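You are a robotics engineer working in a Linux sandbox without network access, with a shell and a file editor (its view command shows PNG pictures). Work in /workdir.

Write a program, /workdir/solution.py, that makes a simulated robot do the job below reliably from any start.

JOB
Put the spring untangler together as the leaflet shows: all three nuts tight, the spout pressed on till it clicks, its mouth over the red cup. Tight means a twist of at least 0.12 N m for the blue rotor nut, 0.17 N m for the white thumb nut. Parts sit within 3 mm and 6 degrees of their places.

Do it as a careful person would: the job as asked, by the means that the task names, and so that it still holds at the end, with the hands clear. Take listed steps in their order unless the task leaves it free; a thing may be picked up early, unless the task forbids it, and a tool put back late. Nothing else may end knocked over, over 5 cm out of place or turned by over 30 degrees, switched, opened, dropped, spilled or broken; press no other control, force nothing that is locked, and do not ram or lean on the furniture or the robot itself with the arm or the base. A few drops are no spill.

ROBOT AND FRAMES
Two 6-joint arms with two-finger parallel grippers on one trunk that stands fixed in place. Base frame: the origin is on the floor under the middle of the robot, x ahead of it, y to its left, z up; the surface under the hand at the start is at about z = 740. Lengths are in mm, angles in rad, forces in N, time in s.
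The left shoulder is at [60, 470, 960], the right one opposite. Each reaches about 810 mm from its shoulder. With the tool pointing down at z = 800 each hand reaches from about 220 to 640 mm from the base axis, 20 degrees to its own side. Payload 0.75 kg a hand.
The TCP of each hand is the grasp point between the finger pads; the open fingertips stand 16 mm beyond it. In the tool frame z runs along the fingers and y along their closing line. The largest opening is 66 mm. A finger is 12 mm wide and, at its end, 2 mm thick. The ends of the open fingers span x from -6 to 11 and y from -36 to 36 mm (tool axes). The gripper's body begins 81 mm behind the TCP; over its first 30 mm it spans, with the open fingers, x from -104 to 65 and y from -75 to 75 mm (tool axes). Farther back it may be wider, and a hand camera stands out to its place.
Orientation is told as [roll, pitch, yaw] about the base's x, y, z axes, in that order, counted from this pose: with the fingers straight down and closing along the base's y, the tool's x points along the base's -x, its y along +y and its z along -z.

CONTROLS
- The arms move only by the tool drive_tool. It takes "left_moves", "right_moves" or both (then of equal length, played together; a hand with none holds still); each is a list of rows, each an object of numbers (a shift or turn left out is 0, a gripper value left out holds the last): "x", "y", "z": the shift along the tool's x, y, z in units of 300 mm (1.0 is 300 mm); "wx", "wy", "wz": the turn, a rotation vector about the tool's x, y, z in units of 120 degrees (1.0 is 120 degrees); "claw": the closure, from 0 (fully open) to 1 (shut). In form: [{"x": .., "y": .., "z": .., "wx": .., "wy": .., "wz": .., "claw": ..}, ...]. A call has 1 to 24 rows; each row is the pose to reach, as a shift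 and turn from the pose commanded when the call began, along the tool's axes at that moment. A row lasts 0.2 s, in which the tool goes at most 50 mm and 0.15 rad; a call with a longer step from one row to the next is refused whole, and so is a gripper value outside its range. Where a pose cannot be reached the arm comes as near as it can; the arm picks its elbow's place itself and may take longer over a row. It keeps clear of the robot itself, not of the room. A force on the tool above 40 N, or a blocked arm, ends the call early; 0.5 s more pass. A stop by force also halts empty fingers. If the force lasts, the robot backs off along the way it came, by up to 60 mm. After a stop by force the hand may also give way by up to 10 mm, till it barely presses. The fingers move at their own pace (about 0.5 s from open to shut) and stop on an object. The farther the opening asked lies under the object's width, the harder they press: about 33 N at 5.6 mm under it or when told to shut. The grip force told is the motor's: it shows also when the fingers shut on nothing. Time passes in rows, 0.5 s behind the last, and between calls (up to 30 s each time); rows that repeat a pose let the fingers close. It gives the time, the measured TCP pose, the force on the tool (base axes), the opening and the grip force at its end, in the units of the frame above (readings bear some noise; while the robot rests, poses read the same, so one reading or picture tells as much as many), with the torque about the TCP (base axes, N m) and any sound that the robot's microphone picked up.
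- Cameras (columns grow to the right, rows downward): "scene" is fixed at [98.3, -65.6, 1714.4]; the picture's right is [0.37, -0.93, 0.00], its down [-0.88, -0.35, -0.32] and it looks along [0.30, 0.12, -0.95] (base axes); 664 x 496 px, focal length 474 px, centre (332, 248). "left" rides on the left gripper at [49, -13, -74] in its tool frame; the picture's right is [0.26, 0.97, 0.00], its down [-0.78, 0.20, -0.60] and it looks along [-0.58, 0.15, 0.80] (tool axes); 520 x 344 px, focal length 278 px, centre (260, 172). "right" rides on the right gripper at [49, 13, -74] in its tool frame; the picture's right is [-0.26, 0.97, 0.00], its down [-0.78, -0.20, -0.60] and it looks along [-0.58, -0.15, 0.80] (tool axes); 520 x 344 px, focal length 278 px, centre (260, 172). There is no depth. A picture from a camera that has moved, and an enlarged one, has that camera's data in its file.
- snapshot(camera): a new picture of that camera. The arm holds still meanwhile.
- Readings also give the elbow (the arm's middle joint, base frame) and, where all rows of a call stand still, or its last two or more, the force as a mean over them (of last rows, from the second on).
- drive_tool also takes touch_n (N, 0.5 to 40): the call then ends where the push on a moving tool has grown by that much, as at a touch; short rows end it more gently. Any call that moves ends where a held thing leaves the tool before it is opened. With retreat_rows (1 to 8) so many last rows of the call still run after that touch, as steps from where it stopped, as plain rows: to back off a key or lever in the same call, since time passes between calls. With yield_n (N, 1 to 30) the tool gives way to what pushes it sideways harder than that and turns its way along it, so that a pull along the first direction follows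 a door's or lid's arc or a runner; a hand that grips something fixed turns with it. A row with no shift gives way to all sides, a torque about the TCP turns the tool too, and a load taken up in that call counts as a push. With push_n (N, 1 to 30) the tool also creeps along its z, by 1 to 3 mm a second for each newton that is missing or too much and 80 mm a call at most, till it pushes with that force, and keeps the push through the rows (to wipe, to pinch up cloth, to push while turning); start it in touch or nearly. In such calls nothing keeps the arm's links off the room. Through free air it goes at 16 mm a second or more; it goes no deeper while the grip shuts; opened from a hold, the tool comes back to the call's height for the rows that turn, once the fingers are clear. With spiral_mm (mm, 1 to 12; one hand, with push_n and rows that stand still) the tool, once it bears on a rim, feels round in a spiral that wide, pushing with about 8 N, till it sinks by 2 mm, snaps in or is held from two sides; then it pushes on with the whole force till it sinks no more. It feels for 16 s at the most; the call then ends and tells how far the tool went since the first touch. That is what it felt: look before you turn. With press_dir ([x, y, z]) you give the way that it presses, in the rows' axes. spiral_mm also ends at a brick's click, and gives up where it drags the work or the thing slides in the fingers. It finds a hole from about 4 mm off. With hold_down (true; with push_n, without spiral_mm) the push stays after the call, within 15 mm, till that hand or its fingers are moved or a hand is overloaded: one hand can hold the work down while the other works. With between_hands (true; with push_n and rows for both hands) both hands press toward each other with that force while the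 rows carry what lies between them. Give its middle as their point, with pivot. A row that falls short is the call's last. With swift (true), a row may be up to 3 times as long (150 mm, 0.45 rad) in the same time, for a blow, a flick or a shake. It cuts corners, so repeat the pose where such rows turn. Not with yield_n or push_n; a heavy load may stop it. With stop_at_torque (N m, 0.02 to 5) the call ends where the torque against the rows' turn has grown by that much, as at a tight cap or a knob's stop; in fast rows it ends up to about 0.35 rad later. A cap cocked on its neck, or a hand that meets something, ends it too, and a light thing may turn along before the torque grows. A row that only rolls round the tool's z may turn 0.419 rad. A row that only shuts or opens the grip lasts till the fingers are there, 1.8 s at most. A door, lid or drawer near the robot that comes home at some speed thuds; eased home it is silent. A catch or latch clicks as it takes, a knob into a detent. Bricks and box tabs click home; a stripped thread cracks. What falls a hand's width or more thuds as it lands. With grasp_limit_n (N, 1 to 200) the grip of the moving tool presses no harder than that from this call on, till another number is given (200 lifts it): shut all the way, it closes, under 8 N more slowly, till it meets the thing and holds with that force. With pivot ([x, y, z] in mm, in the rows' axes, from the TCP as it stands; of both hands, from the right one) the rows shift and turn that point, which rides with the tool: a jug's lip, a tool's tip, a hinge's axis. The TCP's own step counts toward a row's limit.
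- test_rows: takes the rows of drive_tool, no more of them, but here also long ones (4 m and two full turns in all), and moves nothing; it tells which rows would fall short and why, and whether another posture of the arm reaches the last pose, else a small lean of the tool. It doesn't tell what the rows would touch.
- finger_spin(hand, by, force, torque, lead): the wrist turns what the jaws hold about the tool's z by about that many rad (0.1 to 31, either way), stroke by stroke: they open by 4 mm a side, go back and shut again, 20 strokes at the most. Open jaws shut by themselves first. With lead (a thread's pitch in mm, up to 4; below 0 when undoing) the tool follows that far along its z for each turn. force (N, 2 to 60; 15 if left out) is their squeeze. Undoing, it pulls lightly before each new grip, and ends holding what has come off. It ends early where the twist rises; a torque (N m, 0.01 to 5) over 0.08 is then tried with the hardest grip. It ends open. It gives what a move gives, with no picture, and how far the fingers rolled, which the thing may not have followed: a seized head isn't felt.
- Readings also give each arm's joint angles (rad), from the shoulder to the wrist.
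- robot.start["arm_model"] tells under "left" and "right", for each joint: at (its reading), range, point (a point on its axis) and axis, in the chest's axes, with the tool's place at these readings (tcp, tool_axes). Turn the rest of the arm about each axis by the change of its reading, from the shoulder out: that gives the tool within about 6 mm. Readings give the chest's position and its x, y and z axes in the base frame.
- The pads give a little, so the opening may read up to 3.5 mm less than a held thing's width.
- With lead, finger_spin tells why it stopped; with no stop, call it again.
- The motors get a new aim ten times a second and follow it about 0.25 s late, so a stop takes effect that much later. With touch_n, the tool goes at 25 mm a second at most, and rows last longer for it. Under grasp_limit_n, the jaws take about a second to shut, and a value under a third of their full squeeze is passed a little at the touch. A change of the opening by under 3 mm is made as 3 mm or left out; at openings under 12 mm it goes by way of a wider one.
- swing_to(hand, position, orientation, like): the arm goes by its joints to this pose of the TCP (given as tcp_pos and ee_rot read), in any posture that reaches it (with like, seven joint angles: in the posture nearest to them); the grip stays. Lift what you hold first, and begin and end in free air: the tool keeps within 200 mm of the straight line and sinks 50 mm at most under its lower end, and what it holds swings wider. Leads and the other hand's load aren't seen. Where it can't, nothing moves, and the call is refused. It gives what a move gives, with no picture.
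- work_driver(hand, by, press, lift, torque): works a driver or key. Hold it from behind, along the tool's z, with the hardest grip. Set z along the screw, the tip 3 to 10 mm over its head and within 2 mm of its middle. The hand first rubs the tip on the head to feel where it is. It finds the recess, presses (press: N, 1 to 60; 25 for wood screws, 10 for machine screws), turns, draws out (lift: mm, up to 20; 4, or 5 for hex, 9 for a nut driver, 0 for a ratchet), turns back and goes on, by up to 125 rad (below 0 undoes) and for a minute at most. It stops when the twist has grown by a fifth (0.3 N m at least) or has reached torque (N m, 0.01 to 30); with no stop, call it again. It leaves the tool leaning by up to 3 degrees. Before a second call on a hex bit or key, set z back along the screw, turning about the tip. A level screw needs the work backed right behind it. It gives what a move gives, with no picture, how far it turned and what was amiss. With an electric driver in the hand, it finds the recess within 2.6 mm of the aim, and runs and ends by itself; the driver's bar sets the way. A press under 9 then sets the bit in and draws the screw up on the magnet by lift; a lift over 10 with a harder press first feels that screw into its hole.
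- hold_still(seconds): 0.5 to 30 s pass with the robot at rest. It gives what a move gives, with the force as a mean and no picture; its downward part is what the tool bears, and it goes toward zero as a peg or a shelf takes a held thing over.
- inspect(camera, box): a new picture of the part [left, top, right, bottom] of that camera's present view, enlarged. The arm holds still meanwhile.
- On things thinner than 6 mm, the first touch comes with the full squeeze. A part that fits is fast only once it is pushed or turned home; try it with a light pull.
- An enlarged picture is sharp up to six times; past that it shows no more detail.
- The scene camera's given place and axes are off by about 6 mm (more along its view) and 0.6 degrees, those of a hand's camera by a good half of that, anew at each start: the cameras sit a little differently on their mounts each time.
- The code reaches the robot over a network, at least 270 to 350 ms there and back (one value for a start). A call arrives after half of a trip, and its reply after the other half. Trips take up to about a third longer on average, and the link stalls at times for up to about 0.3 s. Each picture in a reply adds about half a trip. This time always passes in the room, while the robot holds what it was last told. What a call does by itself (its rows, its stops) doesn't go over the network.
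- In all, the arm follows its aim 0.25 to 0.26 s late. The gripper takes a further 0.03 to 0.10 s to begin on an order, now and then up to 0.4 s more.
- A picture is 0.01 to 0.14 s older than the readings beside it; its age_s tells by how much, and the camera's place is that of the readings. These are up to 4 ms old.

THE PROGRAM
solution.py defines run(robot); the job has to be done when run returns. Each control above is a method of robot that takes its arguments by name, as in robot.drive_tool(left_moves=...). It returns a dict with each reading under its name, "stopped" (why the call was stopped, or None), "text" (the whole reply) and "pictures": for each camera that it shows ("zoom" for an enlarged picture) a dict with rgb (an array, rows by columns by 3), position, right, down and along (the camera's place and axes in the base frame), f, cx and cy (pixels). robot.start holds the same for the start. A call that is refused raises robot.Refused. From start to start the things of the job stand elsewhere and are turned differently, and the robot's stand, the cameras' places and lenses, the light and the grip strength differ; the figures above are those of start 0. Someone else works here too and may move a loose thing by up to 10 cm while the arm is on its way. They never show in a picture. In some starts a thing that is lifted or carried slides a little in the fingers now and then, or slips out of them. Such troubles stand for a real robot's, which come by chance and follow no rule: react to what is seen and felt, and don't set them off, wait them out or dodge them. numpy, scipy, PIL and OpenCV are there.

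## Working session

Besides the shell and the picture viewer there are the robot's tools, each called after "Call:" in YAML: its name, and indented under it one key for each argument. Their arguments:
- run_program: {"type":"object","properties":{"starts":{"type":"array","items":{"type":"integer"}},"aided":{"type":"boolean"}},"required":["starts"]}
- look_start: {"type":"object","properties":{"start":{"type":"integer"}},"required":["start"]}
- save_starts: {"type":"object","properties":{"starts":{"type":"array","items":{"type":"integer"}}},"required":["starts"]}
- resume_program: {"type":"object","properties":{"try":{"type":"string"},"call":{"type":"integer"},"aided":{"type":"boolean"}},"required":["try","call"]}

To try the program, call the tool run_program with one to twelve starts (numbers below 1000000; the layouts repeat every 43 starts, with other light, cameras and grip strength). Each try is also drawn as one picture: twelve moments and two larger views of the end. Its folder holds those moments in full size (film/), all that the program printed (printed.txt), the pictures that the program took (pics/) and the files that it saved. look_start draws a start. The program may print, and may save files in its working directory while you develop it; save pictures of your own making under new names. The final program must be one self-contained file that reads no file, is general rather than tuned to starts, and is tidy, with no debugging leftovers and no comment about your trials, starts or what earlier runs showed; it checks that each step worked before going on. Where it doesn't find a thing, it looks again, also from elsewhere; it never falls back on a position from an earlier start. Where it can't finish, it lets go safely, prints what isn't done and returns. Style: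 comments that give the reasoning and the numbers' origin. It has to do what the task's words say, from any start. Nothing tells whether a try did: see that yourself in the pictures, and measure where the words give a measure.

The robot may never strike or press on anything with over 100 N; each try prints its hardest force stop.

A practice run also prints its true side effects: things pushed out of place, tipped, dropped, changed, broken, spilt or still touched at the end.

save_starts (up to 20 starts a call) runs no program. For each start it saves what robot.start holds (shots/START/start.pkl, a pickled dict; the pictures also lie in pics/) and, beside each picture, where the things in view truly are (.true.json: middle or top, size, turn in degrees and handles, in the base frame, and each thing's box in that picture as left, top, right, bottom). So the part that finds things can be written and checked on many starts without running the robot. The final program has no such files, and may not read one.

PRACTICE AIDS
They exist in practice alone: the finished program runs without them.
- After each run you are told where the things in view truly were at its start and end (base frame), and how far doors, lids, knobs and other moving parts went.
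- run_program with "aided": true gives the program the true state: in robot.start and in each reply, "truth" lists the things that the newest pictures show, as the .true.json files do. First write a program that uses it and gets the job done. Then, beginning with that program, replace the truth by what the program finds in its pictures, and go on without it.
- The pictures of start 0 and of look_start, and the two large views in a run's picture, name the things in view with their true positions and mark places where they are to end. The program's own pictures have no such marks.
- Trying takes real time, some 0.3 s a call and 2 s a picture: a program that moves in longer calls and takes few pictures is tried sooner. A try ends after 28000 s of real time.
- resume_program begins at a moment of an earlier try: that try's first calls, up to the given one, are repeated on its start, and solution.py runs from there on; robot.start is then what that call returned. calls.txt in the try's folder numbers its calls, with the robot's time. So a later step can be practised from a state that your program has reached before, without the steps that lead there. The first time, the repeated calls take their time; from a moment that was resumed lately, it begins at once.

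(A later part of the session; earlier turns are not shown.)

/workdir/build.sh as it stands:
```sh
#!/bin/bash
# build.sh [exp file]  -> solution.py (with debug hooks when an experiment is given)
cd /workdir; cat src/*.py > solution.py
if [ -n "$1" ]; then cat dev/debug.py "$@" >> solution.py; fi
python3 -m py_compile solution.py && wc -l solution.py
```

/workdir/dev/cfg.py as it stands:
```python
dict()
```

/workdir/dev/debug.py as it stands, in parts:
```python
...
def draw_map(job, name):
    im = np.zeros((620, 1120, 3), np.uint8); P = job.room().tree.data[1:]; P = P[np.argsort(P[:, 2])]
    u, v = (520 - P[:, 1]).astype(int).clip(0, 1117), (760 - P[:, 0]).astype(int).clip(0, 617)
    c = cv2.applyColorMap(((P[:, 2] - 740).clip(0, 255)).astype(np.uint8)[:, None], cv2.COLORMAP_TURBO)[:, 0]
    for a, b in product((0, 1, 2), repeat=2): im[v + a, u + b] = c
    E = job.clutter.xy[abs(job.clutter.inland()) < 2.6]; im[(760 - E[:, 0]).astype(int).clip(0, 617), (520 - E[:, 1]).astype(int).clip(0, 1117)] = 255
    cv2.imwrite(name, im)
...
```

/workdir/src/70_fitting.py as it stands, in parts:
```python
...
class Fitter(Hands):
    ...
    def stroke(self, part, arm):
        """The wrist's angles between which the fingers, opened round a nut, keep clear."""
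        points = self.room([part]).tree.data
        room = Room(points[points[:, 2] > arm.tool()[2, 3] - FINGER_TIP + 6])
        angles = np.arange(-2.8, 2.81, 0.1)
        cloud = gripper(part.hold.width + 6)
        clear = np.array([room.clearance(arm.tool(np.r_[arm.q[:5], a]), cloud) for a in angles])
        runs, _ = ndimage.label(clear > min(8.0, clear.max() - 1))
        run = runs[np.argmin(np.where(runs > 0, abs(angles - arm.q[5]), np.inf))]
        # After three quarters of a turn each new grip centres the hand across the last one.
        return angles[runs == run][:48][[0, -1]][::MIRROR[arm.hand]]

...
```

```bash
cd /workdir && export OMP_NUM_THREADS=1 OPENBLAS_NUM_THREADS=1 && sed -i 's/self.room(\[part\]).tree.data$/self.room([part]).points/' src/70_fitting.py && sed -i 's/\.tree\.data\[1:\]/.points/' dev/debug.py && ./build.sh dev/full.py && cat dev/sim.py | head -90
```

```text
2958 solution.py
# sim.py [-v] ids... : kinematic dry run. id = start + 100*variant (variant 0 = the real layout)
import os, sys, json, glob
os.makedirs('/tmp/h', exist_ok=True); os.chdir('/tmp/h')
for f in sorted(glob.glob('/workdir/src/*.py')) + ['/workdir/dev/debug.py']: exec(compile(open(f).read(), f, 'exec'))
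V = '-v' in sys.argv; LOG = []
def log(*a):
    LOG.append(' '.join(map(str, a)))
    if V and not LOG[-1].startswith(('  peck', '  seat', '  stroke')): print(LOG[-1], flush=True)
def tr(*a): pass
OK = dict(stopped=None, text='')
def play(self, aims, claw=None, **k):
    self.aim = aims[-1]; self.q = self.aim + sag(self.aim + sag(self.aim))
    if claw is not None: self.opening = WIDEST * (1 - claw)
    return OK
def follow(self, path, *a, **k): self.q = np.array(path[-1]); self.forget_aim(); return OK
def home_in(self, T, *a, **k):
    q = self.joints(T, self.q)
    if q is None: log('  home_in out of range'); return False
    self.q = q; self.forget_aim(); return True
Arm.play, Arm.follow, Arm.home_in = play, follow, home_in
Arm.dip = lambda s, d: s.home_in(raised(s.tool(), -d))
Rig.snapshot = lambda s, c: None
Clutter.carve = lambda s, p: None
_init = Room.__init__
def init(self, *clouds):
    _init(self, *clouds); P = self.tree.data[1:]; self.low = (P.min(0) if len(P) else np.zeros(3)) - 42
    I = ((P - self.low) / 13).astype(int); g = np.zeros((I.max(0) if len(P) else np.zeros(3, int)) + 5, np.uint8); g[tuple(I.T)] = 1; self.g = ndimage.maximum_filter(g, 5); self.top = np.array(g.shape) - 1
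def clearance(self, T, cloud, most=20.0):
    P = apply(T, cloud[:, :3]); r = cloud[:, 3]
    if most <= 20:
        I = np.minimum(np.maximum(((P - self.low) / 13).astype(int), 0), self.top); k = self.g[I[:, 0], I[:, 1], I[:, 2]] > 0; P, r = P[k], r[k]
        if not len(P): return most
        most = min(most, float((self.tree.query(P[::16], distance_upper_bound=most + 6)[0] - r[::16]).min()))
    return min(float((self.tree.query(P, distance_upper_bound=max(most, -5) + 6)[0] - r).min()), most)
Room.__init__, Room.clearance = init, clearance
_points = Clutter.points
def points(self):
    if 'memo' not in self.__dict__: self.memo = _points(self)
    return self.memo
Clutter.points = points
_inland = Clutter.inland
def inland(self):
    if 'memo2' not in self.__dict__: self.memo2 = _inland(self)
    return self.memo2
Clutter.inland = inland
RNG = np.random.default_rng(0)
class Sim(Job):
    def look_at(s, arm, part, shift): pass
    def look_at_base(s, arm, shift): return True
    def measure_held(s, arm, camera=None): return True
    def seat(s, part, *a, **k): return np.r_[0, 0, max(part.height, 0), 0, 0, 0]
    def close(s, arm, part, hold): arm.opening = hold.width
    def lower(s, arm, T): arm.home_in(T)
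    def press_home(s, part, arm): part.tight = True
    def review(s): pass
    def size_up(s, arm, part): s.slide(arm, pose(ASIDE * s.other(arm).tool()[:3, 2]) @ arm.tool())
    def search(s, parts): return parts
    def set_down(s, arm, T): Job.set_down(s, arm, pose((*RNG.normal(size=2) * 1.5, 0)) @ T)
    def screw(s, part, stop_short=0.0):
        arm = s.take_nut(part); a, b = s.stroke(part, arm); s.back_off(arm); part.height = stop_short
        if abs(a - b) < 1.2: log('  SHORT STROKE', part.name, abs(a - b))
    def drag(s, grip):
        s.reach_for(s.base, grip); x = grip.hold.contact[0]
        B = s.course[-1] @ pose((x, 0, 0)) @ flat(*RNG.normal(size=2) * 3, RNG.normal() * (0.03 + 0.0006 * x), 0) @ pose((-x, 0, 0))
        grip.arm.home_in(pose(apply(B - s.base.T, (x, 0, 0))) @ grip.arm.tool()); s.base.T = B; s.back_off(grip.arm); s.find_base(grip.arm)
        log('  by the', 'dish' if x else 'shaft')
def vary(job, rng):
    parts = [job.base] + job.parts; olds = [p.T for p in parts]
    for p in parts: p.T = None
    for p, T in zip(parts, olds):
        space = np.minimum(job.clutter.space(job.room().tree.data[1:]), job.clutter.depth(job.clutter.levels > 0))
        tree = cKDTree(job.room().tree.data[:, :2]); m = middle_of(p.name, T); free = job.clutter.depth(job.clutter.levels > 0)
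        for k in range(3000):
            xy = m[:2] + rng.uniform(-1, 1, 2) * (35 if p is job.base else 60 + k / 20)
            if p is not job.base and (rng.random() < 0.15 or 'nut' in p.name): xy = rng.uniform((220, -230), (620, 300))
            A = flat(*xy, rng.uniform(-PI, PI)) @ RESTS[p.name][rng.integers(2) * (p.name == 'spout')]
            P = apply(A, skin(p.name)[::3])
            if xy[0] < 620 and free[job.clutter.cells(P)].min() > 4 and tree.query(P[:, :2])[0].min() > 8 and (p.name != 'base' or True):
                inside = [q for q in parts if q.T is not None and norm((middle_of(q.name, q.T) - middle_of(p.name, A))[:2]) < 42]
                if not inside: break
        p.T = A
def one(i):
    del LOG[:]; t0 = time.time(); DBG['robot'] = None
    job = _U(open('/workdir/dev/lay/%d.pkl' % (i % 100), 'rb')).load(); job.__class__ = Sim
    job.__dict__.update(course=[], doubts=set(), mirages=[]); job.rig.clicked = False; [p.__dict__.update(came_from=None, astray=False) for p in job.parts]
    if i >= 100: vary(job, np.random.default_rng(i))
    if V: draw_map(job, '/tmp/h/m0.png')
    done = True
    try:
        for k, (title, step) in enumerate(job.steps()[2:]):
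```

```bash
cd /workdir && export OMP_NUM_THREADS=1 OPENBLAS_NUM_THREADS=1 && sed -n 90,130p dev/sim.py; ls dev/lay; ls dev | tr '\n' ' ' | cut -c1-1500; grep -l "dev/lay" dev/*.py dev/*.sh
```

```text
        for k, (title, step) in enumerate(job.steps()[2:]):
            if V: print(title)
            for attempt in range(3):
                try:
                    if attempt: job.recover(afresh=attempt % 2 == 0)
                    step(); break
                except Trouble as t: log('  TROUBLE', t)
            else: done = False; break
            if V and k == 0: draw_map(job, '/tmp/h/m1.png')
    except Exception: done = False; log('  TROUBLE', traceback.format_exc()[-700:])
    if V:
        draw_map(job, '/tmp/h/m2.png'); cv2.imwrite('/workdir/pics/a.png', np.hstack([cv2.resize(cv2.imread('/tmp/h/m%d.png' % k)[:, 100:860], None, fx=.6, fy=.6, interpolation=cv2.INTER_AREA) for k in range(3)]))
    moves = [l.split('moving the ')[1].split(' with')[0].replace('white nut', 'wn').replace('blue nut', 'bn') for l in LOG if 'moving the' in l]
    drags = [l.split('by ')[1].replace(' mm with the', '').replace(' hand', '').replace('.', '') for l in LOG if 'drawing' in l or 'by the' in l]
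    odd = list(dict.fromkeys(l.strip() for l in LOG if 'TROUBLE' in l or 'SHORT' in l or 'range' in l))
    return done, len(moves), '%d %s %.0fs %s | %s %s' % (i, 'ok' if done else 'FAIL', time.time() - t0, ' '.join(drags), ','.join(moves), ' ; '.join(odd))
if __name__ == '__main__':
    from multiprocessing import Pool
    cv2.setNumThreads(1); [usable_holds(n) for n in HOLDS]
    ids = [j for a in sys.argv[1:] if a[0] != '-' for j in (range(int(a.split('-')[0]), int(a.split('-')[1]) + 1) if '-' in a else [int(a)])]
    out = []
    for r in (map(one, ids) if len(ids) == 1 else Pool(2).imap(one, ids)):
        out.append(r)
        if '-q' not in sys.argv or 'TROUBLE' in r[2] or 'SHORT' in r[2]: print(r[2], flush=True)
    print('ok', sum(r[0] for r in out), 'of', len(out), 'moves %.1f' % np.mean([r[1] for r in out]))
0.pkl
1.pkl
10.pkl
11.pkl
12.pkl
13.pkl
14.pkl
15.pkl
16.pkl
17.pkl
2.pkl
3.pkl
4.pkl
5.pkl
6.pkl
7.pkl
8.pkl
9.pkl
all.sh an1.py an2.py an3.py an4.py an5.py an6.py base0.py cal1.pkl cal1.py cal2.py cal3.pkl cal3.py cal4.py casts.py casts2.py cfg.py debug.py ed.py err1.pkl err4.pkl err8.pkl exp1.py exp2.py exp3.py exp4.py exp5.py exp6.py fake.py fing0.py fing1.py fit0.py full.py geo1.pkl geo1.py geo2.pkl geo2.py geo3.py lag.py lag1.py lay lg.sh lib.py load10.py old_70_job.py replay.py resurvey.py rs.sh sh.py sim.py st.py swivel.py t1.py t2.py t3.py t4.py t5.py tr.sh why.py 
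dev/replay.py
dev/sim.py
```

Call:
run_program:
  starts: [21,30,49,52,53,63,65,69,72,94,102,110]

```text
start 21: the program ran to its end; ended at 1589 s after 926 calls; force stops 0; side effects: none; picture: runs/037_start21/film.png
truly, at the start (base frame, mm): untangler base middle [531.0, 102.0, 823.0], turned -9.0 degrees; orange rotor middle [347.0, 176.0, 748.0], turned -97.0 degrees; clear drum middle [585.0, 269.0, 775.0], turned 74.0 degrees; black drum lid middle [403.0, 292.0, 751.0], turned 56.0 degrees; red catch cup middle [300.0, -15.0, 764.0], turned 80.0 degrees; yellow funnel middle [393.0, -129.0, 766.0], turned -82.0 degrees; blue rotor nut middle [384.0, 17.0, 747.0], turned 177.0 degrees; white thumb nut middle [293.0, 94.0, 748.0], turned -112.0 degrees; white thumb nut middle [367.0, -45.0, 747.0], turned 36.0 degrees; grey outlet spout middle [306.0, 109.0, 758.0], turned -119.0 degrees; brass thumb nut middle [413.0, -158.0, 747.0], turned -58.0 degrees; steel lever middle [330.0, -293.0, 754.0], turned -180.0 degrees; peg board middle [535.0, -101.0, 759.0], turned -90.0 degrees; ram bar middle [400.0, -290.0, 747.0], turned -90.0 degrees; red spacer middle [523.0, -235.0, 750.0], turned -90.0 degrees
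truly, at the end (base frame, mm): untangler base middle [493.0, 157.0, 823.0], turned -12.0 degrees; clear drum middle [460.0, 164.0, 847.0], turned 90.0 degrees; black drum lid middle [460.0, 164.0, 893.0], turned -12.0 degrees; red catch cup middle [549.0, 145.0, 836.0], turned 171.0 degrees; yellow funnel middle [442.0, 168.0, 913.0], turned -63.0 degrees; blue rotor nut middle [460.0, 164.0, 844.0], turned 167.0 degrees; white thumb nut middle [470.0, 215.0, 897.0], turned -178.0 degrees; white thumb nut middle [449.0, 113.0, 897.0], turned -173.0 degrees; grey outlet spout middle [514.0, 152.0, 907.0], turned -12.0 degrees; black ball knob middle [330.0, -440.0, 753.0], turned -90.0 degrees; steel lever middle [330.0, -293.0, 754.0], turned -180.0 degrees; brass die middle [400.0, -440.0, 751.0], turned -90.0 degrees; ram bar middle [400.0, -290.0, 747.0], turned -90.0 degrees; brass thumb nut middle [463.0, -293.0, 747.0], turned -90.0 degrees; blue bridge middle [383.0, -610.0, 765.0], turned -90.0 degrees
[926 t1588] END at step 14 of 14

start 30: the program ran to its end; ended at 1644 s after 961 calls; force stops 0; side effects: none; picture: runs/037_start30/film.png
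truly, at the start (base frame, mm): untangler base middle [523.0, 105.0, 823.0], turned -68.0 degrees; orange rotor middle [348.0, 118.0, 748.0], turned 60.0 degrees; clear drum middle [562.0, 293.0, 775.0], turned -135.0 degrees; black drum lid middle [407.0, 307.0, 751.0], turned -80.0 degrees; red catch cup middle [397.0, -144.0, 764.0], turned -141.0 degrees; yellow funnel middle [464.0, -167.0, 758.0], turned -95.0 degrees; blue rotor nut middle [482.0, -34.0, 747.0], turned 19.0 degrees; white thumb nut middle [338.0, -18.0, 747.0], turned -84.0 degrees; white thumb nut middle [275.0, -106.0, 747.0], turned 65.0 degrees; grey outlet spout middle [367.0, -45.0, 749.0], turned 8.0 degrees; brass thumb nut middle [463.0, -233.0, 747.0], turned -90.0 degrees; ram bar middle [400.0, -290.0, 747.0], turned -90.0 degrees; steel lever middle [330.0, -293.0, 754.0], turned 180.0 degrees; peg board middle [542.0, -136.0, 759.0], turned -72.0 degrees; brass thumb nut middle [463.0, -293.0, 747.0], turned -90.0 degrees; red spacer middle [523.0, -235.0, 750.0], turned -90.0 degrees
truly, at the end (base frame, mm): untangler base middle [450.0, 143.0, 823.0], turned -68.0 degrees; orange rotor middle [437.0, 175.0, 829.0], turned -8.0 degrees; clear drum middle [437.0, 175.0, 847.0], turned -170.0 degrees; black drum lid middle [438.0, 175.0, 893.0], turned -68.0 degrees; red catch cup middle [472.0, 89.0, 836.0], turned -46.0 degrees; yellow funnel middle [431.0, 192.0, 913.0], turned -23.0 degrees; white thumb nut middle [486.0, 194.0, 897.0], turned 177.0 degrees; white thumb nut middle [389.0, 155.0, 897.0], turned -3.0 degrees; grey outlet spout middle [458.0, 123.0, 907.0], turned -69.0 degrees; black ball knob middle [330.0, -440.0, 753.0], turned -90.0 degrees; steel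 lever middle [330.0, -293.0, 754.0], turned 180.0 degrees; brass die middle [400.0, -440.0, 751.0], turned -90.0 degrees; ram bar middle [400.0, -290.0, 747.0], turned -90.0 degrees; brass thumb nut middle [463.0, -293.0, 747.0], turned -90.0 degrees; blue bridge middle [382.0, -610.0, 765.0], turned -90.0 degrees; brass thumb nut middle [463.0, -233.0, 747.0], turned -90.0 degrees
[961 t1644] END at step 14 of 14

start 49: the program ran to its end; ended at 1787 s after 967 calls; force stops 0; side effects: none; picture: runs/037_start49/film.png
truly, at the start (base frame, mm): untangler base middle [521.0, 75.0, 823.0], turned 59.0 degrees; orange rotor middle [344.0, 157.0, 748.0], turned -86.0 degrees; clear drum middle [568.0, 254.0, 775.0], turned -173.0 degrees; black drum lid middle [399.0, 289.0, 751.0], turned -97.0 degrees; red catch cup middle [374.0, -76.0, 764.0], turned -176.0 degrees; yellow funnel middle [587.0, -126.0, 778.0], turned 87.0 degrees; blue rotor nut middle [276.0, 206.0, 747.0], turned -175.0 degrees; white thumb nut middle [432.0, -140.0, 747.0], turned 63.0 degrees; white thumb nut middle [527.0, -183.0, 747.0], turned -86.0 degrees; grey outlet spout middle [316.0, 58.0, 749.0], turned 22.0 degrees; steel lever middle [330.0, -293.0, 754.0], turned -180.0 degrees; ram bar middle [400.0, -290.0, 747.0], turned -90.0 degrees; brass thumb nut middle [463.0, -233.0, 747.0], turned -90.0 degrees; peg board middle [535.0, -101.0, 759.0], turned -90.0 degrees; brass thumb nut middle [463.0, -293.0, 747.0], turned -90.0 degrees; red spacer middle [523.0, -235.0, 750.0], turned -90.0 degrees
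truly, at the end (base frame, mm): untangler base middle [385.0, 114.0, 823.0], turned 77.0 degrees; clear drum middle [378.0, 81.0, 847.0], turned -173.0 degrees; black drum lid middle [378.0, 81.0, 893.0], turned 77.0 degrees; red catch cup middle [399.0, 170.0, 836.0], turned 171.0 degrees; yellow funnel middle [374.0, 63.0, 913.0], turned 120.0 degrees; white thumb nut middle [327.0, 92.0, 897.0], turned -115.0 degrees; white thumb nut middle [429.0, 69.0, 897.0], turned -103.0 degrees; grey outlet spout middle [391.0, 135.0, 907.0], turned 76.0 degrees; black ball knob middle [330.0, -440.0, 753.0], turned -90.0 degrees; steel lever middle [330.0, -293.0, 754.0], turned -180.0 degrees; brass die middle [400.0, -440.0, 751.0], turned -90.0 degrees; ram bar middle [400.0, -290.0, 747.0], turned -90.0 degrees; brass thumb nut middle [463.0, -293.0, 747.0], turned -90.0 degrees; blue bridge middle [383.0, -610.0, 765.0], turned -90.0 degrees; brass thumb nut middle [463.0, -233.0, 747.0], turned -90.0 degrees
[967 t1786] END at step 14 of 14

start 52: the program ran to its end; ended at 1569 s after 938 calls; force stops 0; side effects: none; picture: runs/037_start52/film.png
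truly, at the start (base frame, mm): untangler base middle [535.0, 63.0, 823.0], turned -91.0 degrees; orange rotor middle [365.0, 62.0, 748.0], turned -62.0 degrees; clear drum middle [593.0, 245.0, 775.0], turned -14.0 degrees; black drum lid middle [335.0, 205.0, 751.0], turned 80.0 degrees; red catch cup middle [433.0, -161.0, 764.0], turned 144.0 degrees; yellow funnel middle [605.0, -199.0, 766.0], turned 90.0 degrees; blue rotor nut middle [386.0, -43.0, 747.0], turned -35.0 degrees; white thumb nut middle [281.0, 16.0, 747.0], turned -158.0 degrees; white thumb nut middle [339.0, -30.0, 747.0], turned 105.0 degrees; grey outlet spout middle [454.0, -77.0, 749.0], turned 93.0 degrees; brass thumb nut middle [463.0, -283.0, 747.0], turned -90.0 degrees; steel lever middle [330.0, -343.0, 754.0], turned -180.0 degrees; ram bar middle [400.0, -340.0, 747.0], turned -90.0 degrees; peg board middle [557.0, -124.0, 759.0], turned -91.0 degrees; brass thumb nut middle [463.0, -343.0, 747.0], turned -90.0 degrees; red spacer middle [523.0, -285.0, 750.0], turned -90.0 degrees
truly, at the end (base frame, mm): untangler base middle [459.0, 122.0, 823.0], turned -80.0 degrees; orange rotor middle [453.0, 156.0, 829.0], turned 175.0 degrees; clear drum middle [453.0, 156.0, 847.0], turned 53.0 degrees; black drum lid middle [454.0, 156.0, 893.0], turned -80.0 degrees; red catch cup middle [469.0, 66.0, 836.0], turned -115.0 degrees; yellow funnel middle [451.0, 173.0, 913.0], turned 142.0 degrees; white thumb nut middle [504.0, 165.0, 897.0], turned -171.0 degrees; white thumb nut middle [402.0, 147.0, 897.0], turned 124.0 degrees; grey outlet spout middle [464.0, 101.0, 907.0], turned -80.0 degrees; steel lever middle [330.0, -343.0, 754.0], turned -180.0 degrees; black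 ball knob middle [330.0, -490.0, 753.0], turned -90.0 degrees; ram bar middle [400.0, -340.0, 747.0], turned -90.0 degrees; brass die middle [400.0, -490.0, 751.0], turned -90.0 degrees; brass thumb nut middle [463.0, -343.0, 747.0], turned -90.0 degrees; brass thumb nut middle [463.0, -283.0, 747.0], turned -90.0 degrees; red spacer middle [523.0, -340.0, 750.0], turned -90.0 degrees
[938 t1568] END at step 14 of 14

start 53: the program ran to its end; ended at 2055 s after 1144 calls; force stops 0; side effects: none; picture: runs/037_start53/film.png
truly, at the start (base frame, mm): untangler base middle [504.0, -11.0, 823.0], turned -94.0 degrees; orange rotor middle [307.0, 34.0, 748.0], turned -47.0 degrees; clear drum middle [535.0, 147.0, 775.0], turned -92.0 degrees; black drum lid middle [411.0, 195.0, 751.0], turned -99.0 degrees; red catch cup middle [293.0, -233.0, 764.0], turned 109.0 degrees; yellow funnel middle [473.0, -210.0, 766.0], turned -155.0 degrees; blue rotor nut middle [386.0, 96.0, 747.0], turned 151.0 degrees; white thumb nut middle [394.0, -181.0, 747.0], turned -141.0 degrees; white thumb nut middle [571.0, -292.0, 747.0], turned 153.0 degrees; grey outlet spout middle [354.0, -86.0, 749.0], turned 131.0 degrees; brass thumb nut middle [463.0, -333.0, 747.0], turned -90.0 degrees; ram bar middle [400.0, -390.0, 747.0], turned -90.0 degrees; peg board middle [548.0, -178.0, 759.0], turned -96.0 degrees; steel lever middle [330.0, -393.0, 754.0], turned -180.0 degrees; red spacer middle [523.0, -335.0, 750.0], turned -90.0 degrees; brass thumb nut middle [463.0, -393.0, 747.0], turned -90.0 degrees
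truly, at the end (base frame, mm): untangler base middle [329.0, -93.0, 823.0], turned -98.0 degrees; orange rotor middle [333.0, -59.0, 829.0], turned -10.0 degrees; clear drum middle [334.0, -58.0, 847.0], turned -173.0 degrees; black drum lid middle [334.0, -59.0, 893.0], turned -98.0 degrees; red catch cup middle [322.0, -150.0, 836.0], turned 132.0 degrees; yellow funnel middle [336.0, -42.0, 913.0], turned -133.0 degrees; white thumb nut middle [385.0, -66.0, 897.0], turned -4.0 degrees; white thumb nut middle [282.0, -52.0, 897.0], turned -169.0 degrees; grey outlet spout middle [325.0, -115.0, 907.0], turned -99.0 degrees; steel lever middle [330.0, -393.0, 754.0], turned -180.0 degrees; black ball knob middle [330.0, -540.0, 753.0], turned -90.0 degrees; ram bar middle [400.0, -390.0, 747.0], turned -90.0 degrees; brass die middle [400.0, -540.0, 751.0], turned -90.0 degrees; brass thumb nut middle [463.0, -393.0, 747.0], turned -90.0 degrees; brass thumb nut middle [463.0, -333.0, 747.0], turned -90.0 degrees; red spacer middle [523.0, -390.0, 750.0], turned -90.0 degrees
[1144 t2055] END at step 14 of 14

start 63: the program ran to its end; ended at 1722 s after 955 calls; force stops 0; side effects: none; picture: runs/037_start63/film.png
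truly, at the start (base frame, mm): untangler base middle [505.0, 127.0, 823.0], turned -90.0 degrees; orange rotor middle [342.0, 164.0, 748.0], turned 46.0 degrees; clear drum middle [530.0, 311.0, 775.0], turned -122.0 degrees; black drum lid middle [403.0, 324.0, 751.0], turned 167.0 degrees; red catch cup middle [301.0, -113.0, 764.0], turned -140.0 degrees; yellow funnel middle [612.0, -49.0, 766.0], turned -92.0 degrees; blue rotor nut middle [629.0, 174.0, 747.0], turned 148.0 degrees; white thumb nut middle [309.0, 16.0, 747.0], turned 100.0 degrees; white thumb nut middle [428.0, 0.0, 747.0], turned 24.0 degrees; grey outlet spout middle [310.0, 10.0, 749.0], turned 74.0 degrees; brass thumb nut middle [463.0, -183.0, 747.0], turned -90.0 degrees; peg board middle [535.0, -82.0, 759.0], turned -93.0 degrees; ram bar middle [400.0, -240.0, 747.0], turned -90.0 degrees; steel lever middle [330.0, -243.0, 754.0], turned 180.0 degrees; red spacer middle [523.0, -185.0, 750.0], turned -90.0 degrees; brass thumb nut middle [463.0, -243.0, 747.0], turned -90.0 degrees
truly, at the end (base frame, mm): untangler base middle [452.0, 148.0, 823.0], turned -83.0 degrees; orange rotor middle [448.0, 182.0, 829.0], turned 67.0 degrees; clear drum middle [448.0, 182.0, 847.0], turned 152.0 degrees; black drum lid middle [447.0, 182.0, 893.0], turned -83.0 degrees; red catch cup middle [459.0, 91.0, 836.0], turned -133.0 degrees; yellow funnel middle [445.0, 200.0, 913.0], turned 20.0 degrees; white thumb nut middle [499.0, 189.0, 897.0], turned -72.0 degrees; white thumb nut middle [396.0, 176.0, 897.0], turned -151.0 degrees; grey outlet spout middle [454.0, 126.0, 907.0], turned -83.0 degrees; black ball knob middle [330.0, -390.0, 753.0], turned -90.0 degrees; brass die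 middle [400.0, -390.0, 751.0], turned -90.0 degrees; steel lever middle [330.0, -243.0, 754.0], turned 180.0 degrees; blue bridge middle [382.0, -560.0, 765.0], turned -90.0 degrees; ram bar middle [400.0, -240.0, 747.0], turned -90.0 degrees; brass thumb nut middle [463.0, -243.0, 747.0], turned -90.0 degrees
[955 t1722] END at step 14 of 14

start 65: the program ran to its end; ended at 3322 s after 2215 calls; force stops 0; side effects: none; picture: runs/037_start65/film.png
truly, at the start (base frame, mm): untangler base middle [531.0, -39.0, 823.0], turned -88.0 degrees; orange rotor middle [386.0, 49.0, 748.0], turned -90.0 degrees; clear drum middle [564.0, 169.0, 775.0], turned 120.0 degrees; black drum lid middle [338.0, 182.0, 751.0], turned -78.0 degrees; red catch cup middle [316.0, -199.0, 764.0], turned -17.0 degrees; yellow funnel middle [659.0, -296.0, 757.0], turned 82.0 degrees; blue rotor nut middle [374.0, -49.0, 747.0], turned 7.0 degrees; white thumb nut middle [283.0, -76.0, 747.0], turned -72.0 degrees; white thumb nut middle [364.0, -116.0, 747.0], turned -178.0 degrees; grey outlet spout middle [379.0, 65.0, 758.0], turned -102.0 degrees; brass thumb nut middle [463.0, -333.0, 747.0], turned -90.0 degrees; ram bar middle [400.0, -390.0, 747.0], turned -90.0 degrees; steel lever middle [330.0, -393.0, 754.0], turned 180.0 degrees; red spacer middle [523.0, -335.0, 750.0], turned -90.0 degrees; brass thumb nut middle [463.0, -393.0, 747.0], turned -90.0 degrees; peg board middle [579.0, -237.0, 759.0], turned -78.0 degrees
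truly, at the end (base frame, mm): untangler base middle [384.0, -163.0, 823.0], turned -118.0 degrees; orange rotor middle [400.0, -134.0, 829.0], turned -110.0 degrees; clear drum middle [401.0, -133.0, 847.0], turned -60.0 degrees; black drum lid middle [400.0, -134.0, 893.0], turned -118.0 degrees; red catch cup middle [357.0, -215.0, 836.0], turned -15.0 degrees; yellow funnel middle [744.0, -196.0, 768.0], turned -129.0 degrees; blue rotor nut middle [400.0, -133.0, 844.0], turned -78.0 degrees; grey outlet spout middle [374.0, -183.0, 907.0], turned -118.0 degrees; steel lever middle [330.0, -393.0, 754.0], turned 180.0 degrees; black ball knob middle [330.0, -540.0, 753.0], turned -90.0 degrees; ram bar middle [400.0, -390.0, 747.0], turned -90.0 degrees; brass die middle [400.0, -540.0, 751.0], turned -90.0 degrees; brass thumb nut middle [463.0, -393.0, 747.0], turned -90.0 degrees; brass thumb nut middle [463.0, -333.0, 747.0], turned -90.0 degrees; red spacer middle [523.0, -390.0, 750.0], turned -90.0 degrees
[2215 t3322] END at step 12 of 14

start 69: the program ran to its end; ended at 1575 s after 912 calls; force stops 0; side effects: none; picture: runs/037_start69/film.png
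truly, at the start (base frame, mm): untangler base middle [532.0, 118.0, 823.0], turned 86.0 degrees; orange rotor middle [391.0, 218.0, 748.0], turned 154.0 degrees; clear drum middle [550.0, 365.0, 775.0], turned -94.0 degrees; black drum lid middle [353.0, 373.0, 751.0], turned 62.0 degrees; red catch cup middle [424.0, -20.0, 764.0], turned 176.0 degrees; yellow funnel middle [412.0, -143.0, 766.0], turned 7.0 degrees; blue rotor nut middle [416.0, 104.0, 747.0], turned -2.0 degrees; white thumb nut middle [560.0, 242.0, 747.0], turned 175.0 degrees; white thumb nut middle [311.0, 45.0, 747.0], turned 24.0 degrees; grey outlet spout middle [308.0, 137.0, 749.0], turned -81.0 degrees; brass thumb nut middle [433.0, -173.0, 747.0], turned -84.0 degrees; steel lever middle [330.0, -243.0, 754.0], turned 180.0 degrees; ram bar middle [376.0, -237.0, 747.0], turned -84.0 degrees; peg board middle [535.0, -51.0, 759.0], turned -90.0 degrees; red spacer middle [523.0, -185.0, 750.0], turned -90.0 degrees; red spacer middle [523.0, -240.0, 750.0], turned -90.0 degrees
truly, at the end (base frame, mm): untangler base middle [405.0, 180.0, 823.0], turned 113.0 degrees; clear drum middle [418.0, 150.0, 847.0], turned -178.0 degrees; black drum lid middle [419.0, 149.0, 893.0], turned 113.0 degrees; red catch cup middle [383.0, 233.0, 836.0], turned -161.0 degrees; yellow funnel middle [426.0, 132.0, 913.0], turned 15.0 degrees; white thumb nut middle [466.0, 169.0, 897.0], turned -14.0 degrees; white thumb nut middle [371.0, 128.0, 897.0], turned 126.0 degrees; grey outlet spout middle [397.0, 200.0, 907.0], turned 112.0 degrees; black ball knob middle [330.0, -390.0, 753.0], turned -90.0 degrees; brass die middle [400.0, -390.0, 751.0], turned -90.0 degrees; steel lever middle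 [330.0, -243.0, 754.0], turned 180.0 degrees; blue bridge middle [382.0, -560.0, 765.0], turned -90.0 degrees; ram bar middle [376.0, -237.0, 747.0], turned -84.0 degrees; brass thumb nut middle [463.0, -243.0, 747.0], turned -90.0 degrees
[912 t1575] END at step 14 of 14

start 72: the program ran to its end; ended at 2179 s after 1277 calls; force stops 0; side effects: none; picture: runs/037_start72/film.png
truly, at the start (base frame, mm): untangler base middle [522.0, -26.0, 823.0], turned -162.0 degrees; orange rotor middle [302.0, 5.0, 748.0], turned 64.0 degrees; clear drum middle [541.0, 197.0, 775.0], turned 132.0 degrees; black drum lid middle [402.0, 196.0, 751.0], turned -95.0 degrees; red catch cup middle [354.0, -240.0, 764.0], turned 104.0 degrees; yellow funnel middle [584.0, -259.0, 766.0], turned -129.0 degrees; blue rotor nut middle [315.0, -138.0, 747.0], turned -80.0 degrees; white thumb nut middle [364.0, -167.0, 747.0], turned 59.0 degrees; white thumb nut middle [335.0, 88.0, 747.0], turned -43.0 degrees; grey outlet spout middle [322.0, -23.0, 754.0], turned 74.0 degrees; peg board middle [555.0, -191.0, 759.0], turned -95.0 degrees; brass thumb nut middle [463.0, -333.0, 747.0], turned -90.0 degrees; ram bar middle [400.0, -390.0, 747.0], turned -90.0 degrees; steel lever middle [330.0, -393.0, 754.0], turned -180.0 degrees; red spacer middle [523.0, -335.0, 750.0], turned -90.0 degrees; brass thumb nut middle [463.0, -393.0, 747.0], turned -90.0 degrees
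truly, at the end (base frame, mm): untangler base middle [364.0, -115.0, 823.0], turned -152.0 degrees; orange rotor middle [394.0, -99.0, 829.0], turned -2.0 degrees; clear drum middle [394.0, -100.0, 847.0], turned 95.0 degrees; black drum lid middle [394.0, -99.0, 893.0], turned -152.0 degrees; red catch cup middle [313.0, -141.0, 836.0], turned 42.0 degrees; yellow funnel middle [410.0, -91.0, 913.0], turned -129.0 degrees; blue rotor nut middle [394.0, -99.0, 844.0], turned -155.0 degrees; white thumb nut middle [418.0, -145.0, 897.0], turned 63.0 degrees; white thumb nut middle [370.0, -53.0, 897.0], turned 13.0 degrees; grey outlet spout middle [345.0, -125.0, 907.0], turned -152.0 degrees; steel lever middle [330.0, -393.0, 754.0], turned -180.0 degrees; black ball knob middle [330.0, -540.0, 753.0], turned -90.0 degrees; ram bar middle [400.0, -390.0, 747.0], turned -90.0 degrees; brass die middle [400.0, -540.0, 751.0], turned -90.0 degrees; brass thumb nut middle [463.0, -393.0, 747.0], turned -90.0 degrees; brass thumb nut middle [463.0, -333.0, 747.0], turned -90.0 degrees
[1277 t2178] END at step 14 of 14

start 94: the program ran to its end; ended at 3248 s after 1947 calls; force stops 0; side effects: none; picture: runs/037_start94/film.png
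truly, at the start (base frame, mm): untangler base middle [468.0, 113.0, 823.0], turned 87.0 degrees; orange rotor middle [239.0, 152.0, 748.0], turned 90.0 degrees; clear drum middle [518.0, 300.0, 775.0], turned -96.0 degrees; black drum lid middle [362.0, 296.0, 751.0], turned 169.0 degrees; red catch cup middle [295.0, -141.0, 764.0], turned -56.0 degrees; yellow funnel middle [511.0, -147.0, 778.0], turned 130.0 degrees; blue rotor nut middle [275.0, -11.0, 747.0], turned 7.0 degrees; white thumb nut middle [363.0, -102.0, 747.0], turned 64.0 degrees; white thumb nut middle [349.0, 183.0, 747.0], turned 176.0 degrees; grey outlet spout middle [334.0, 97.0, 749.0], turned 91.0 degrees; peg board middle [524.0, -104.0, 759.0], turned -90.0 degrees; brass thumb nut middle [413.0, -233.0, 747.0], turned -90.0 degrees; red spacer middle [473.0, -235.0, 750.0], turned -90.0 degrees; return spring middle [530.0, -235.0, 762.0], turned -90.0 degrees; ram bar middle [350.0, -290.0, 747.0], turned -90.0 degrees; brass thumb nut middle [413.0, -293.0, 747.0], turned -90.0 degrees
truly, at the end (base frame, mm): untangler base middle [419.0, 152.0, 823.0], turned 101.0 degrees; orange rotor middle [426.0, 119.0, 829.0], turned -171.0 degrees; clear drum middle [425.0, 119.0, 847.0], turned -179.0 degrees; black drum lid middle [426.0, 119.0, 893.0], turned 101.0 degrees; red catch cup middle [275.0, 150.0, 764.0], turned 5.0 degrees; yellow funnel middle [511.0, -147.0, 778.0], turned 130.0 degrees; blue rotor nut middle [426.0, 119.0, 844.0], turned 141.0 degrees; white thumb nut middle [477.0, 129.0, 897.0], turned 143.0 degrees; white thumb nut middle [375.0, 109.0, 897.0], turned 161.0 degrees; grey outlet spout middle [331.0, -22.0, 749.0], turned 90.0 degrees; black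 ball knob middle [280.0, -440.0, 753.0], turned -90.0 degrees; steel lever middle [280.0, -293.0, 754.0], turned 180.0 degrees; brass die middle [350.0, -440.0, 751.0], turned -90.0 degrees; ram bar middle [350.0, -290.0, 747.0], turned -90.0 degrees; brass thumb nut middle [413.0, -293.0, 747.0], turned -90.0 degrees; blue bridge middle [332.0, -610.0, 765.0], turned -90.0 degrees
[1947 t3248] END at step 10 of 14

start 102: the program ran to its end; ended at 1644 s after 945 calls; force stops 0; side effects: none; picture: runs/037_start102/film.png
truly, at the start (base frame, mm): untangler base middle [517.0, -8.0, 823.0], turned -148.0 degrees; orange rotor middle [289.0, 42.0, 748.0], turned -95.0 degrees; clear drum middle [565.0, 173.0, 775.0], turned -85.0 degrees; black drum lid middle [441.0, 197.0, 751.0], turned -179.0 degrees; red catch cup middle [292.0, -239.0, 764.0], turned -179.0 degrees; yellow funnel middle [482.0, -181.0, 766.0], turned -102.0 degrees; blue rotor nut middle [351.0, 33.0, 747.0], turned -96.0 degrees; white thumb nut middle [278.0, -67.0, 747.0], turned -70.0 degrees; white thumb nut middle [378.0, -256.0, 747.0], turned 121.0 degrees; grey outlet spout middle [333.0, -116.0, 749.0], turned -124.0 degrees; peg board middle [558.0, -204.0, 759.0], turned -89.0 degrees; brass thumb nut middle [463.0, -333.0, 747.0], turned -90.0 degrees; red spacer middle [523.0, -335.0, 750.0], turned -90.0 degrees; ram bar middle [400.0, -390.0, 747.0], turned -90.0 degrees; brass thumb nut middle [463.0, -393.0, 747.0], turned -90.0 degrees; steel lever middle [330.0, -393.0, 754.0], turned 180.0 degrees
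truly, at the end (base frame, mm): untangler base middle [372.0, -118.0, 823.0], turned -141.0 degrees; orange rotor middle [399.0, -96.0, 829.0], turned -66.0 degrees; clear drum middle [398.0, -96.0, 847.0], turned -139.0 degrees; black drum lid middle [399.0, -96.0, 893.0], turned -141.0 degrees; red catch cup middle [328.0, -154.0, 836.0], turned 146.0 degrees; yellow funnel middle [413.0, -85.0, 913.0], turned -81.0 degrees; blue rotor nut middle [399.0, -96.0, 844.0], turned 125.0 degrees; white thumb nut middle [366.0, -56.0, 897.0], turned -43.0 degrees; white thumb nut middle [431.0, -137.0, 897.0], turned 172.0 degrees; grey outlet spout middle [355.0, -132.0, 907.0], turned -141.0 degrees; steel lever middle [330.0, -397.0, 754.0], turned 179.0 degrees; black ball knob middle [330.0, -540.0, 753.0], turned -90.0 degrees; ram bar middle [400.0, -390.0, 747.0], turned -90.0 degrees; brass die middle [400.0, -540.0, 751.0], turned -90.0 degrees; brass thumb nut middle [463.0, -393.0, 747.0], turned -90.0 degrees; brass thumb nut middle [463.0, -333.0, 747.0], turned -90.0 degrees
[945 t1644] END at step 14 of 14

start 110: the program ran to its end; ended at 2296 s after 1296 calls; force stops 1, the hardest at 41 N; side effects: none; picture: runs/037_start110/film.png
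truly, at the start (base frame, mm): untangler base middle [499.0, -6.0, 823.0], turned 118.0 degrees; orange rotor middle [331.0, 79.0, 748.0], turned -85.0 degrees; clear drum middle [516.0, 177.0, 775.0], turned -64.0 degrees; black drum lid middle [373.0, 174.0, 751.0], turned -91.0 degrees; red catch cup middle [370.0, -241.0, 764.0], turned 12.0 degrees; yellow funnel middle [553.0, -183.0, 778.0], turned 22.0 degrees; blue rotor nut middle [328.0, -176.0, 747.0], turned 44.0 degrees; white thumb nut middle [308.0, 0.0, 747.0], turned 83.0 degrees; white thumb nut middle [286.0, -276.0, 747.0], turned -92.0 degrees; grey outlet spout middle [299.0, -106.0, 749.0], turned 114.0 degrees; peg board middle [496.0, -184.0, 759.0], turned -92.0 degrees; steel lever middle [330.0, -393.0, 754.0], turned 180.0 degrees; brass thumb nut middle [463.0, -333.0, 747.0], turned -90.0 degrees; ram bar middle [400.0, -390.0, 747.0], turned -90.0 degrees; leaflet middle [753.0, 12.0, 873.0], turned -88.0 degrees; brass thumb nut middle [463.0, -393.0, 747.0], turned -90.0 degrees
truly, at the end (base frame, mm): untangler base middle [380.0, 140.0, 823.0], turned 124.0 degrees; orange rotor middle [399.0, 112.0, 829.0], turned -162.0 degrees; clear drum middle [399.0, 113.0, 847.0], turned 0.0 degrees; black drum lid middle [399.0, 112.0, 893.0], turned 124.0 degrees; red catch cup middle [348.0, 188.0, 836.0], turned 45.0 degrees; yellow funnel middle [410.0, 97.0, 913.0], turned -4.0 degrees; blue rotor nut middle [399.0, 112.0, 844.0], turned 62.0 degrees; white thumb nut middle [356.0, 83.0, 897.0], turned 91.0 degrees; white thumb nut middle [442.0, 141.0, 897.0], turned -127.0 degrees; grey outlet spout middle [368.0, 158.0, 907.0], turned 124.0 degrees; steel lever middle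 [332.0, -393.0, 754.0], turned 173.0 degrees; black ball knob middle [330.0, -540.0, 753.0], turned -90.0 degrees; ram bar middle [400.0, -390.0, 747.0], turned -90.0 degrees; brass die middle [400.0, -540.0, 751.0], turned -90.0 degrees; brass thumb nut middle [463.0, -393.0, 747.0], turned -90.0 degrees; brass thumb nut middle [463.0, -333.0, 747.0], turned -90.0 degrees
[1296 t2296] END at step 14 of 14
```

```bash
cd /workdir && ls && ls src dev && wc -l src/*.py && cat dev/lg.sh dev/tr.sh
```

```text
__pycache__
build.sh
dev
pics
runs
shots
solution.py
src
start0
trace.txt
dev:
all.sh
an1.py
an2.py
an3.py
an4.py
an5.py
an6.py
base0.py
cal1.pkl
cal1.py
cal2.py
cal3.pkl
cal3.py
cal4.py
casts.py
casts2.py
cfg.py
debug.py
ed.py
err1.pkl
err4.pkl
err8.pkl
exp1.py
exp2.py
exp3.py
exp4.py
exp5.py
exp6.py
fake.py
fing0.py
fing1.py
fit0.py
full.py
geo1.pkl
geo1.py
geo2.pkl
geo2.py
geo3.py
lag.py
lag1.py
lay
lg.sh
lib.py
load10.py
old_70_job.py
replay.py
resurvey.py
rs.sh
sh.py
sim.py
st.py
swivel.py
t1.py
t2.py
t3.py
t4.py
t5.py
tr.sh
why.py

src:
10_geom.py
20_shapes.py
25_parts.py
30_vision.py
40_arm.py
50_room.py
60_bench.py
65_hands.py
70_fitting.py
80_job.py
   185 src/10_geom.py
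   378 src/20_shapes.py
   170 src/25_parts.py
   344 src/30_vision.py
   304 src/40_arm.py
   173 src/50_room.py
   402 src/60_bench.py
   329 src/65_hands.py
   383 src/70_fitting.py
   147 src/80_job.py
  2815 total
#!/bin/bash
# lg.sh run [from] [to] : the log without detail lines
awk -F'[][ ]' -v a=${2:-0} -v b=${3:-99999} '($2>=a && $2<=b)' /workdir/runs/$1/log.txt | grep -v "  peck\|  seat\|  stroke\|  turned\|  tighten\|  press \|off/tilt\|  drawn" | sed 's/  */ /g; s/ t[0-9]*\]/]/; s/STEP \([0-9]*\).*/S\1/; s/the //g; s/ with \(.\)[a-z]* hand/ \1/' | cut -c1-150 | tr '\n' ' '; echo
#!/bin/bash
# tr.sh run from to [every]
awk -F'[][]' -v a=$2 -v b=$3 '($2>=a && $2<=b)' /workdir/runs/$1/trace.txt | sed "s/drive //; s/grasp_limit_n/g/; s/stop_at_torque/st/; s/the torque grew.*/TQ/; s/  */ /g; s/\[ /[/g" | grep -v TEXT | cut -c1-170 | awk -v n=${4:-1} 'NR%n==0 || n==1'
```

```bash
cd /workdir && dev/lg.sh 037_start65 | cut -c1-220 | head -150
```

```text
[0] S0 [97] calibrated on 1 + 16 + 16 views, which miss by 1.1 to 5.1 standard deviations [98] S1 [270] S2 [270] moving blue nut r [291] moving white nut r [315] moving cup r [342] drawing base by [-131. -100.] mm r [377
```

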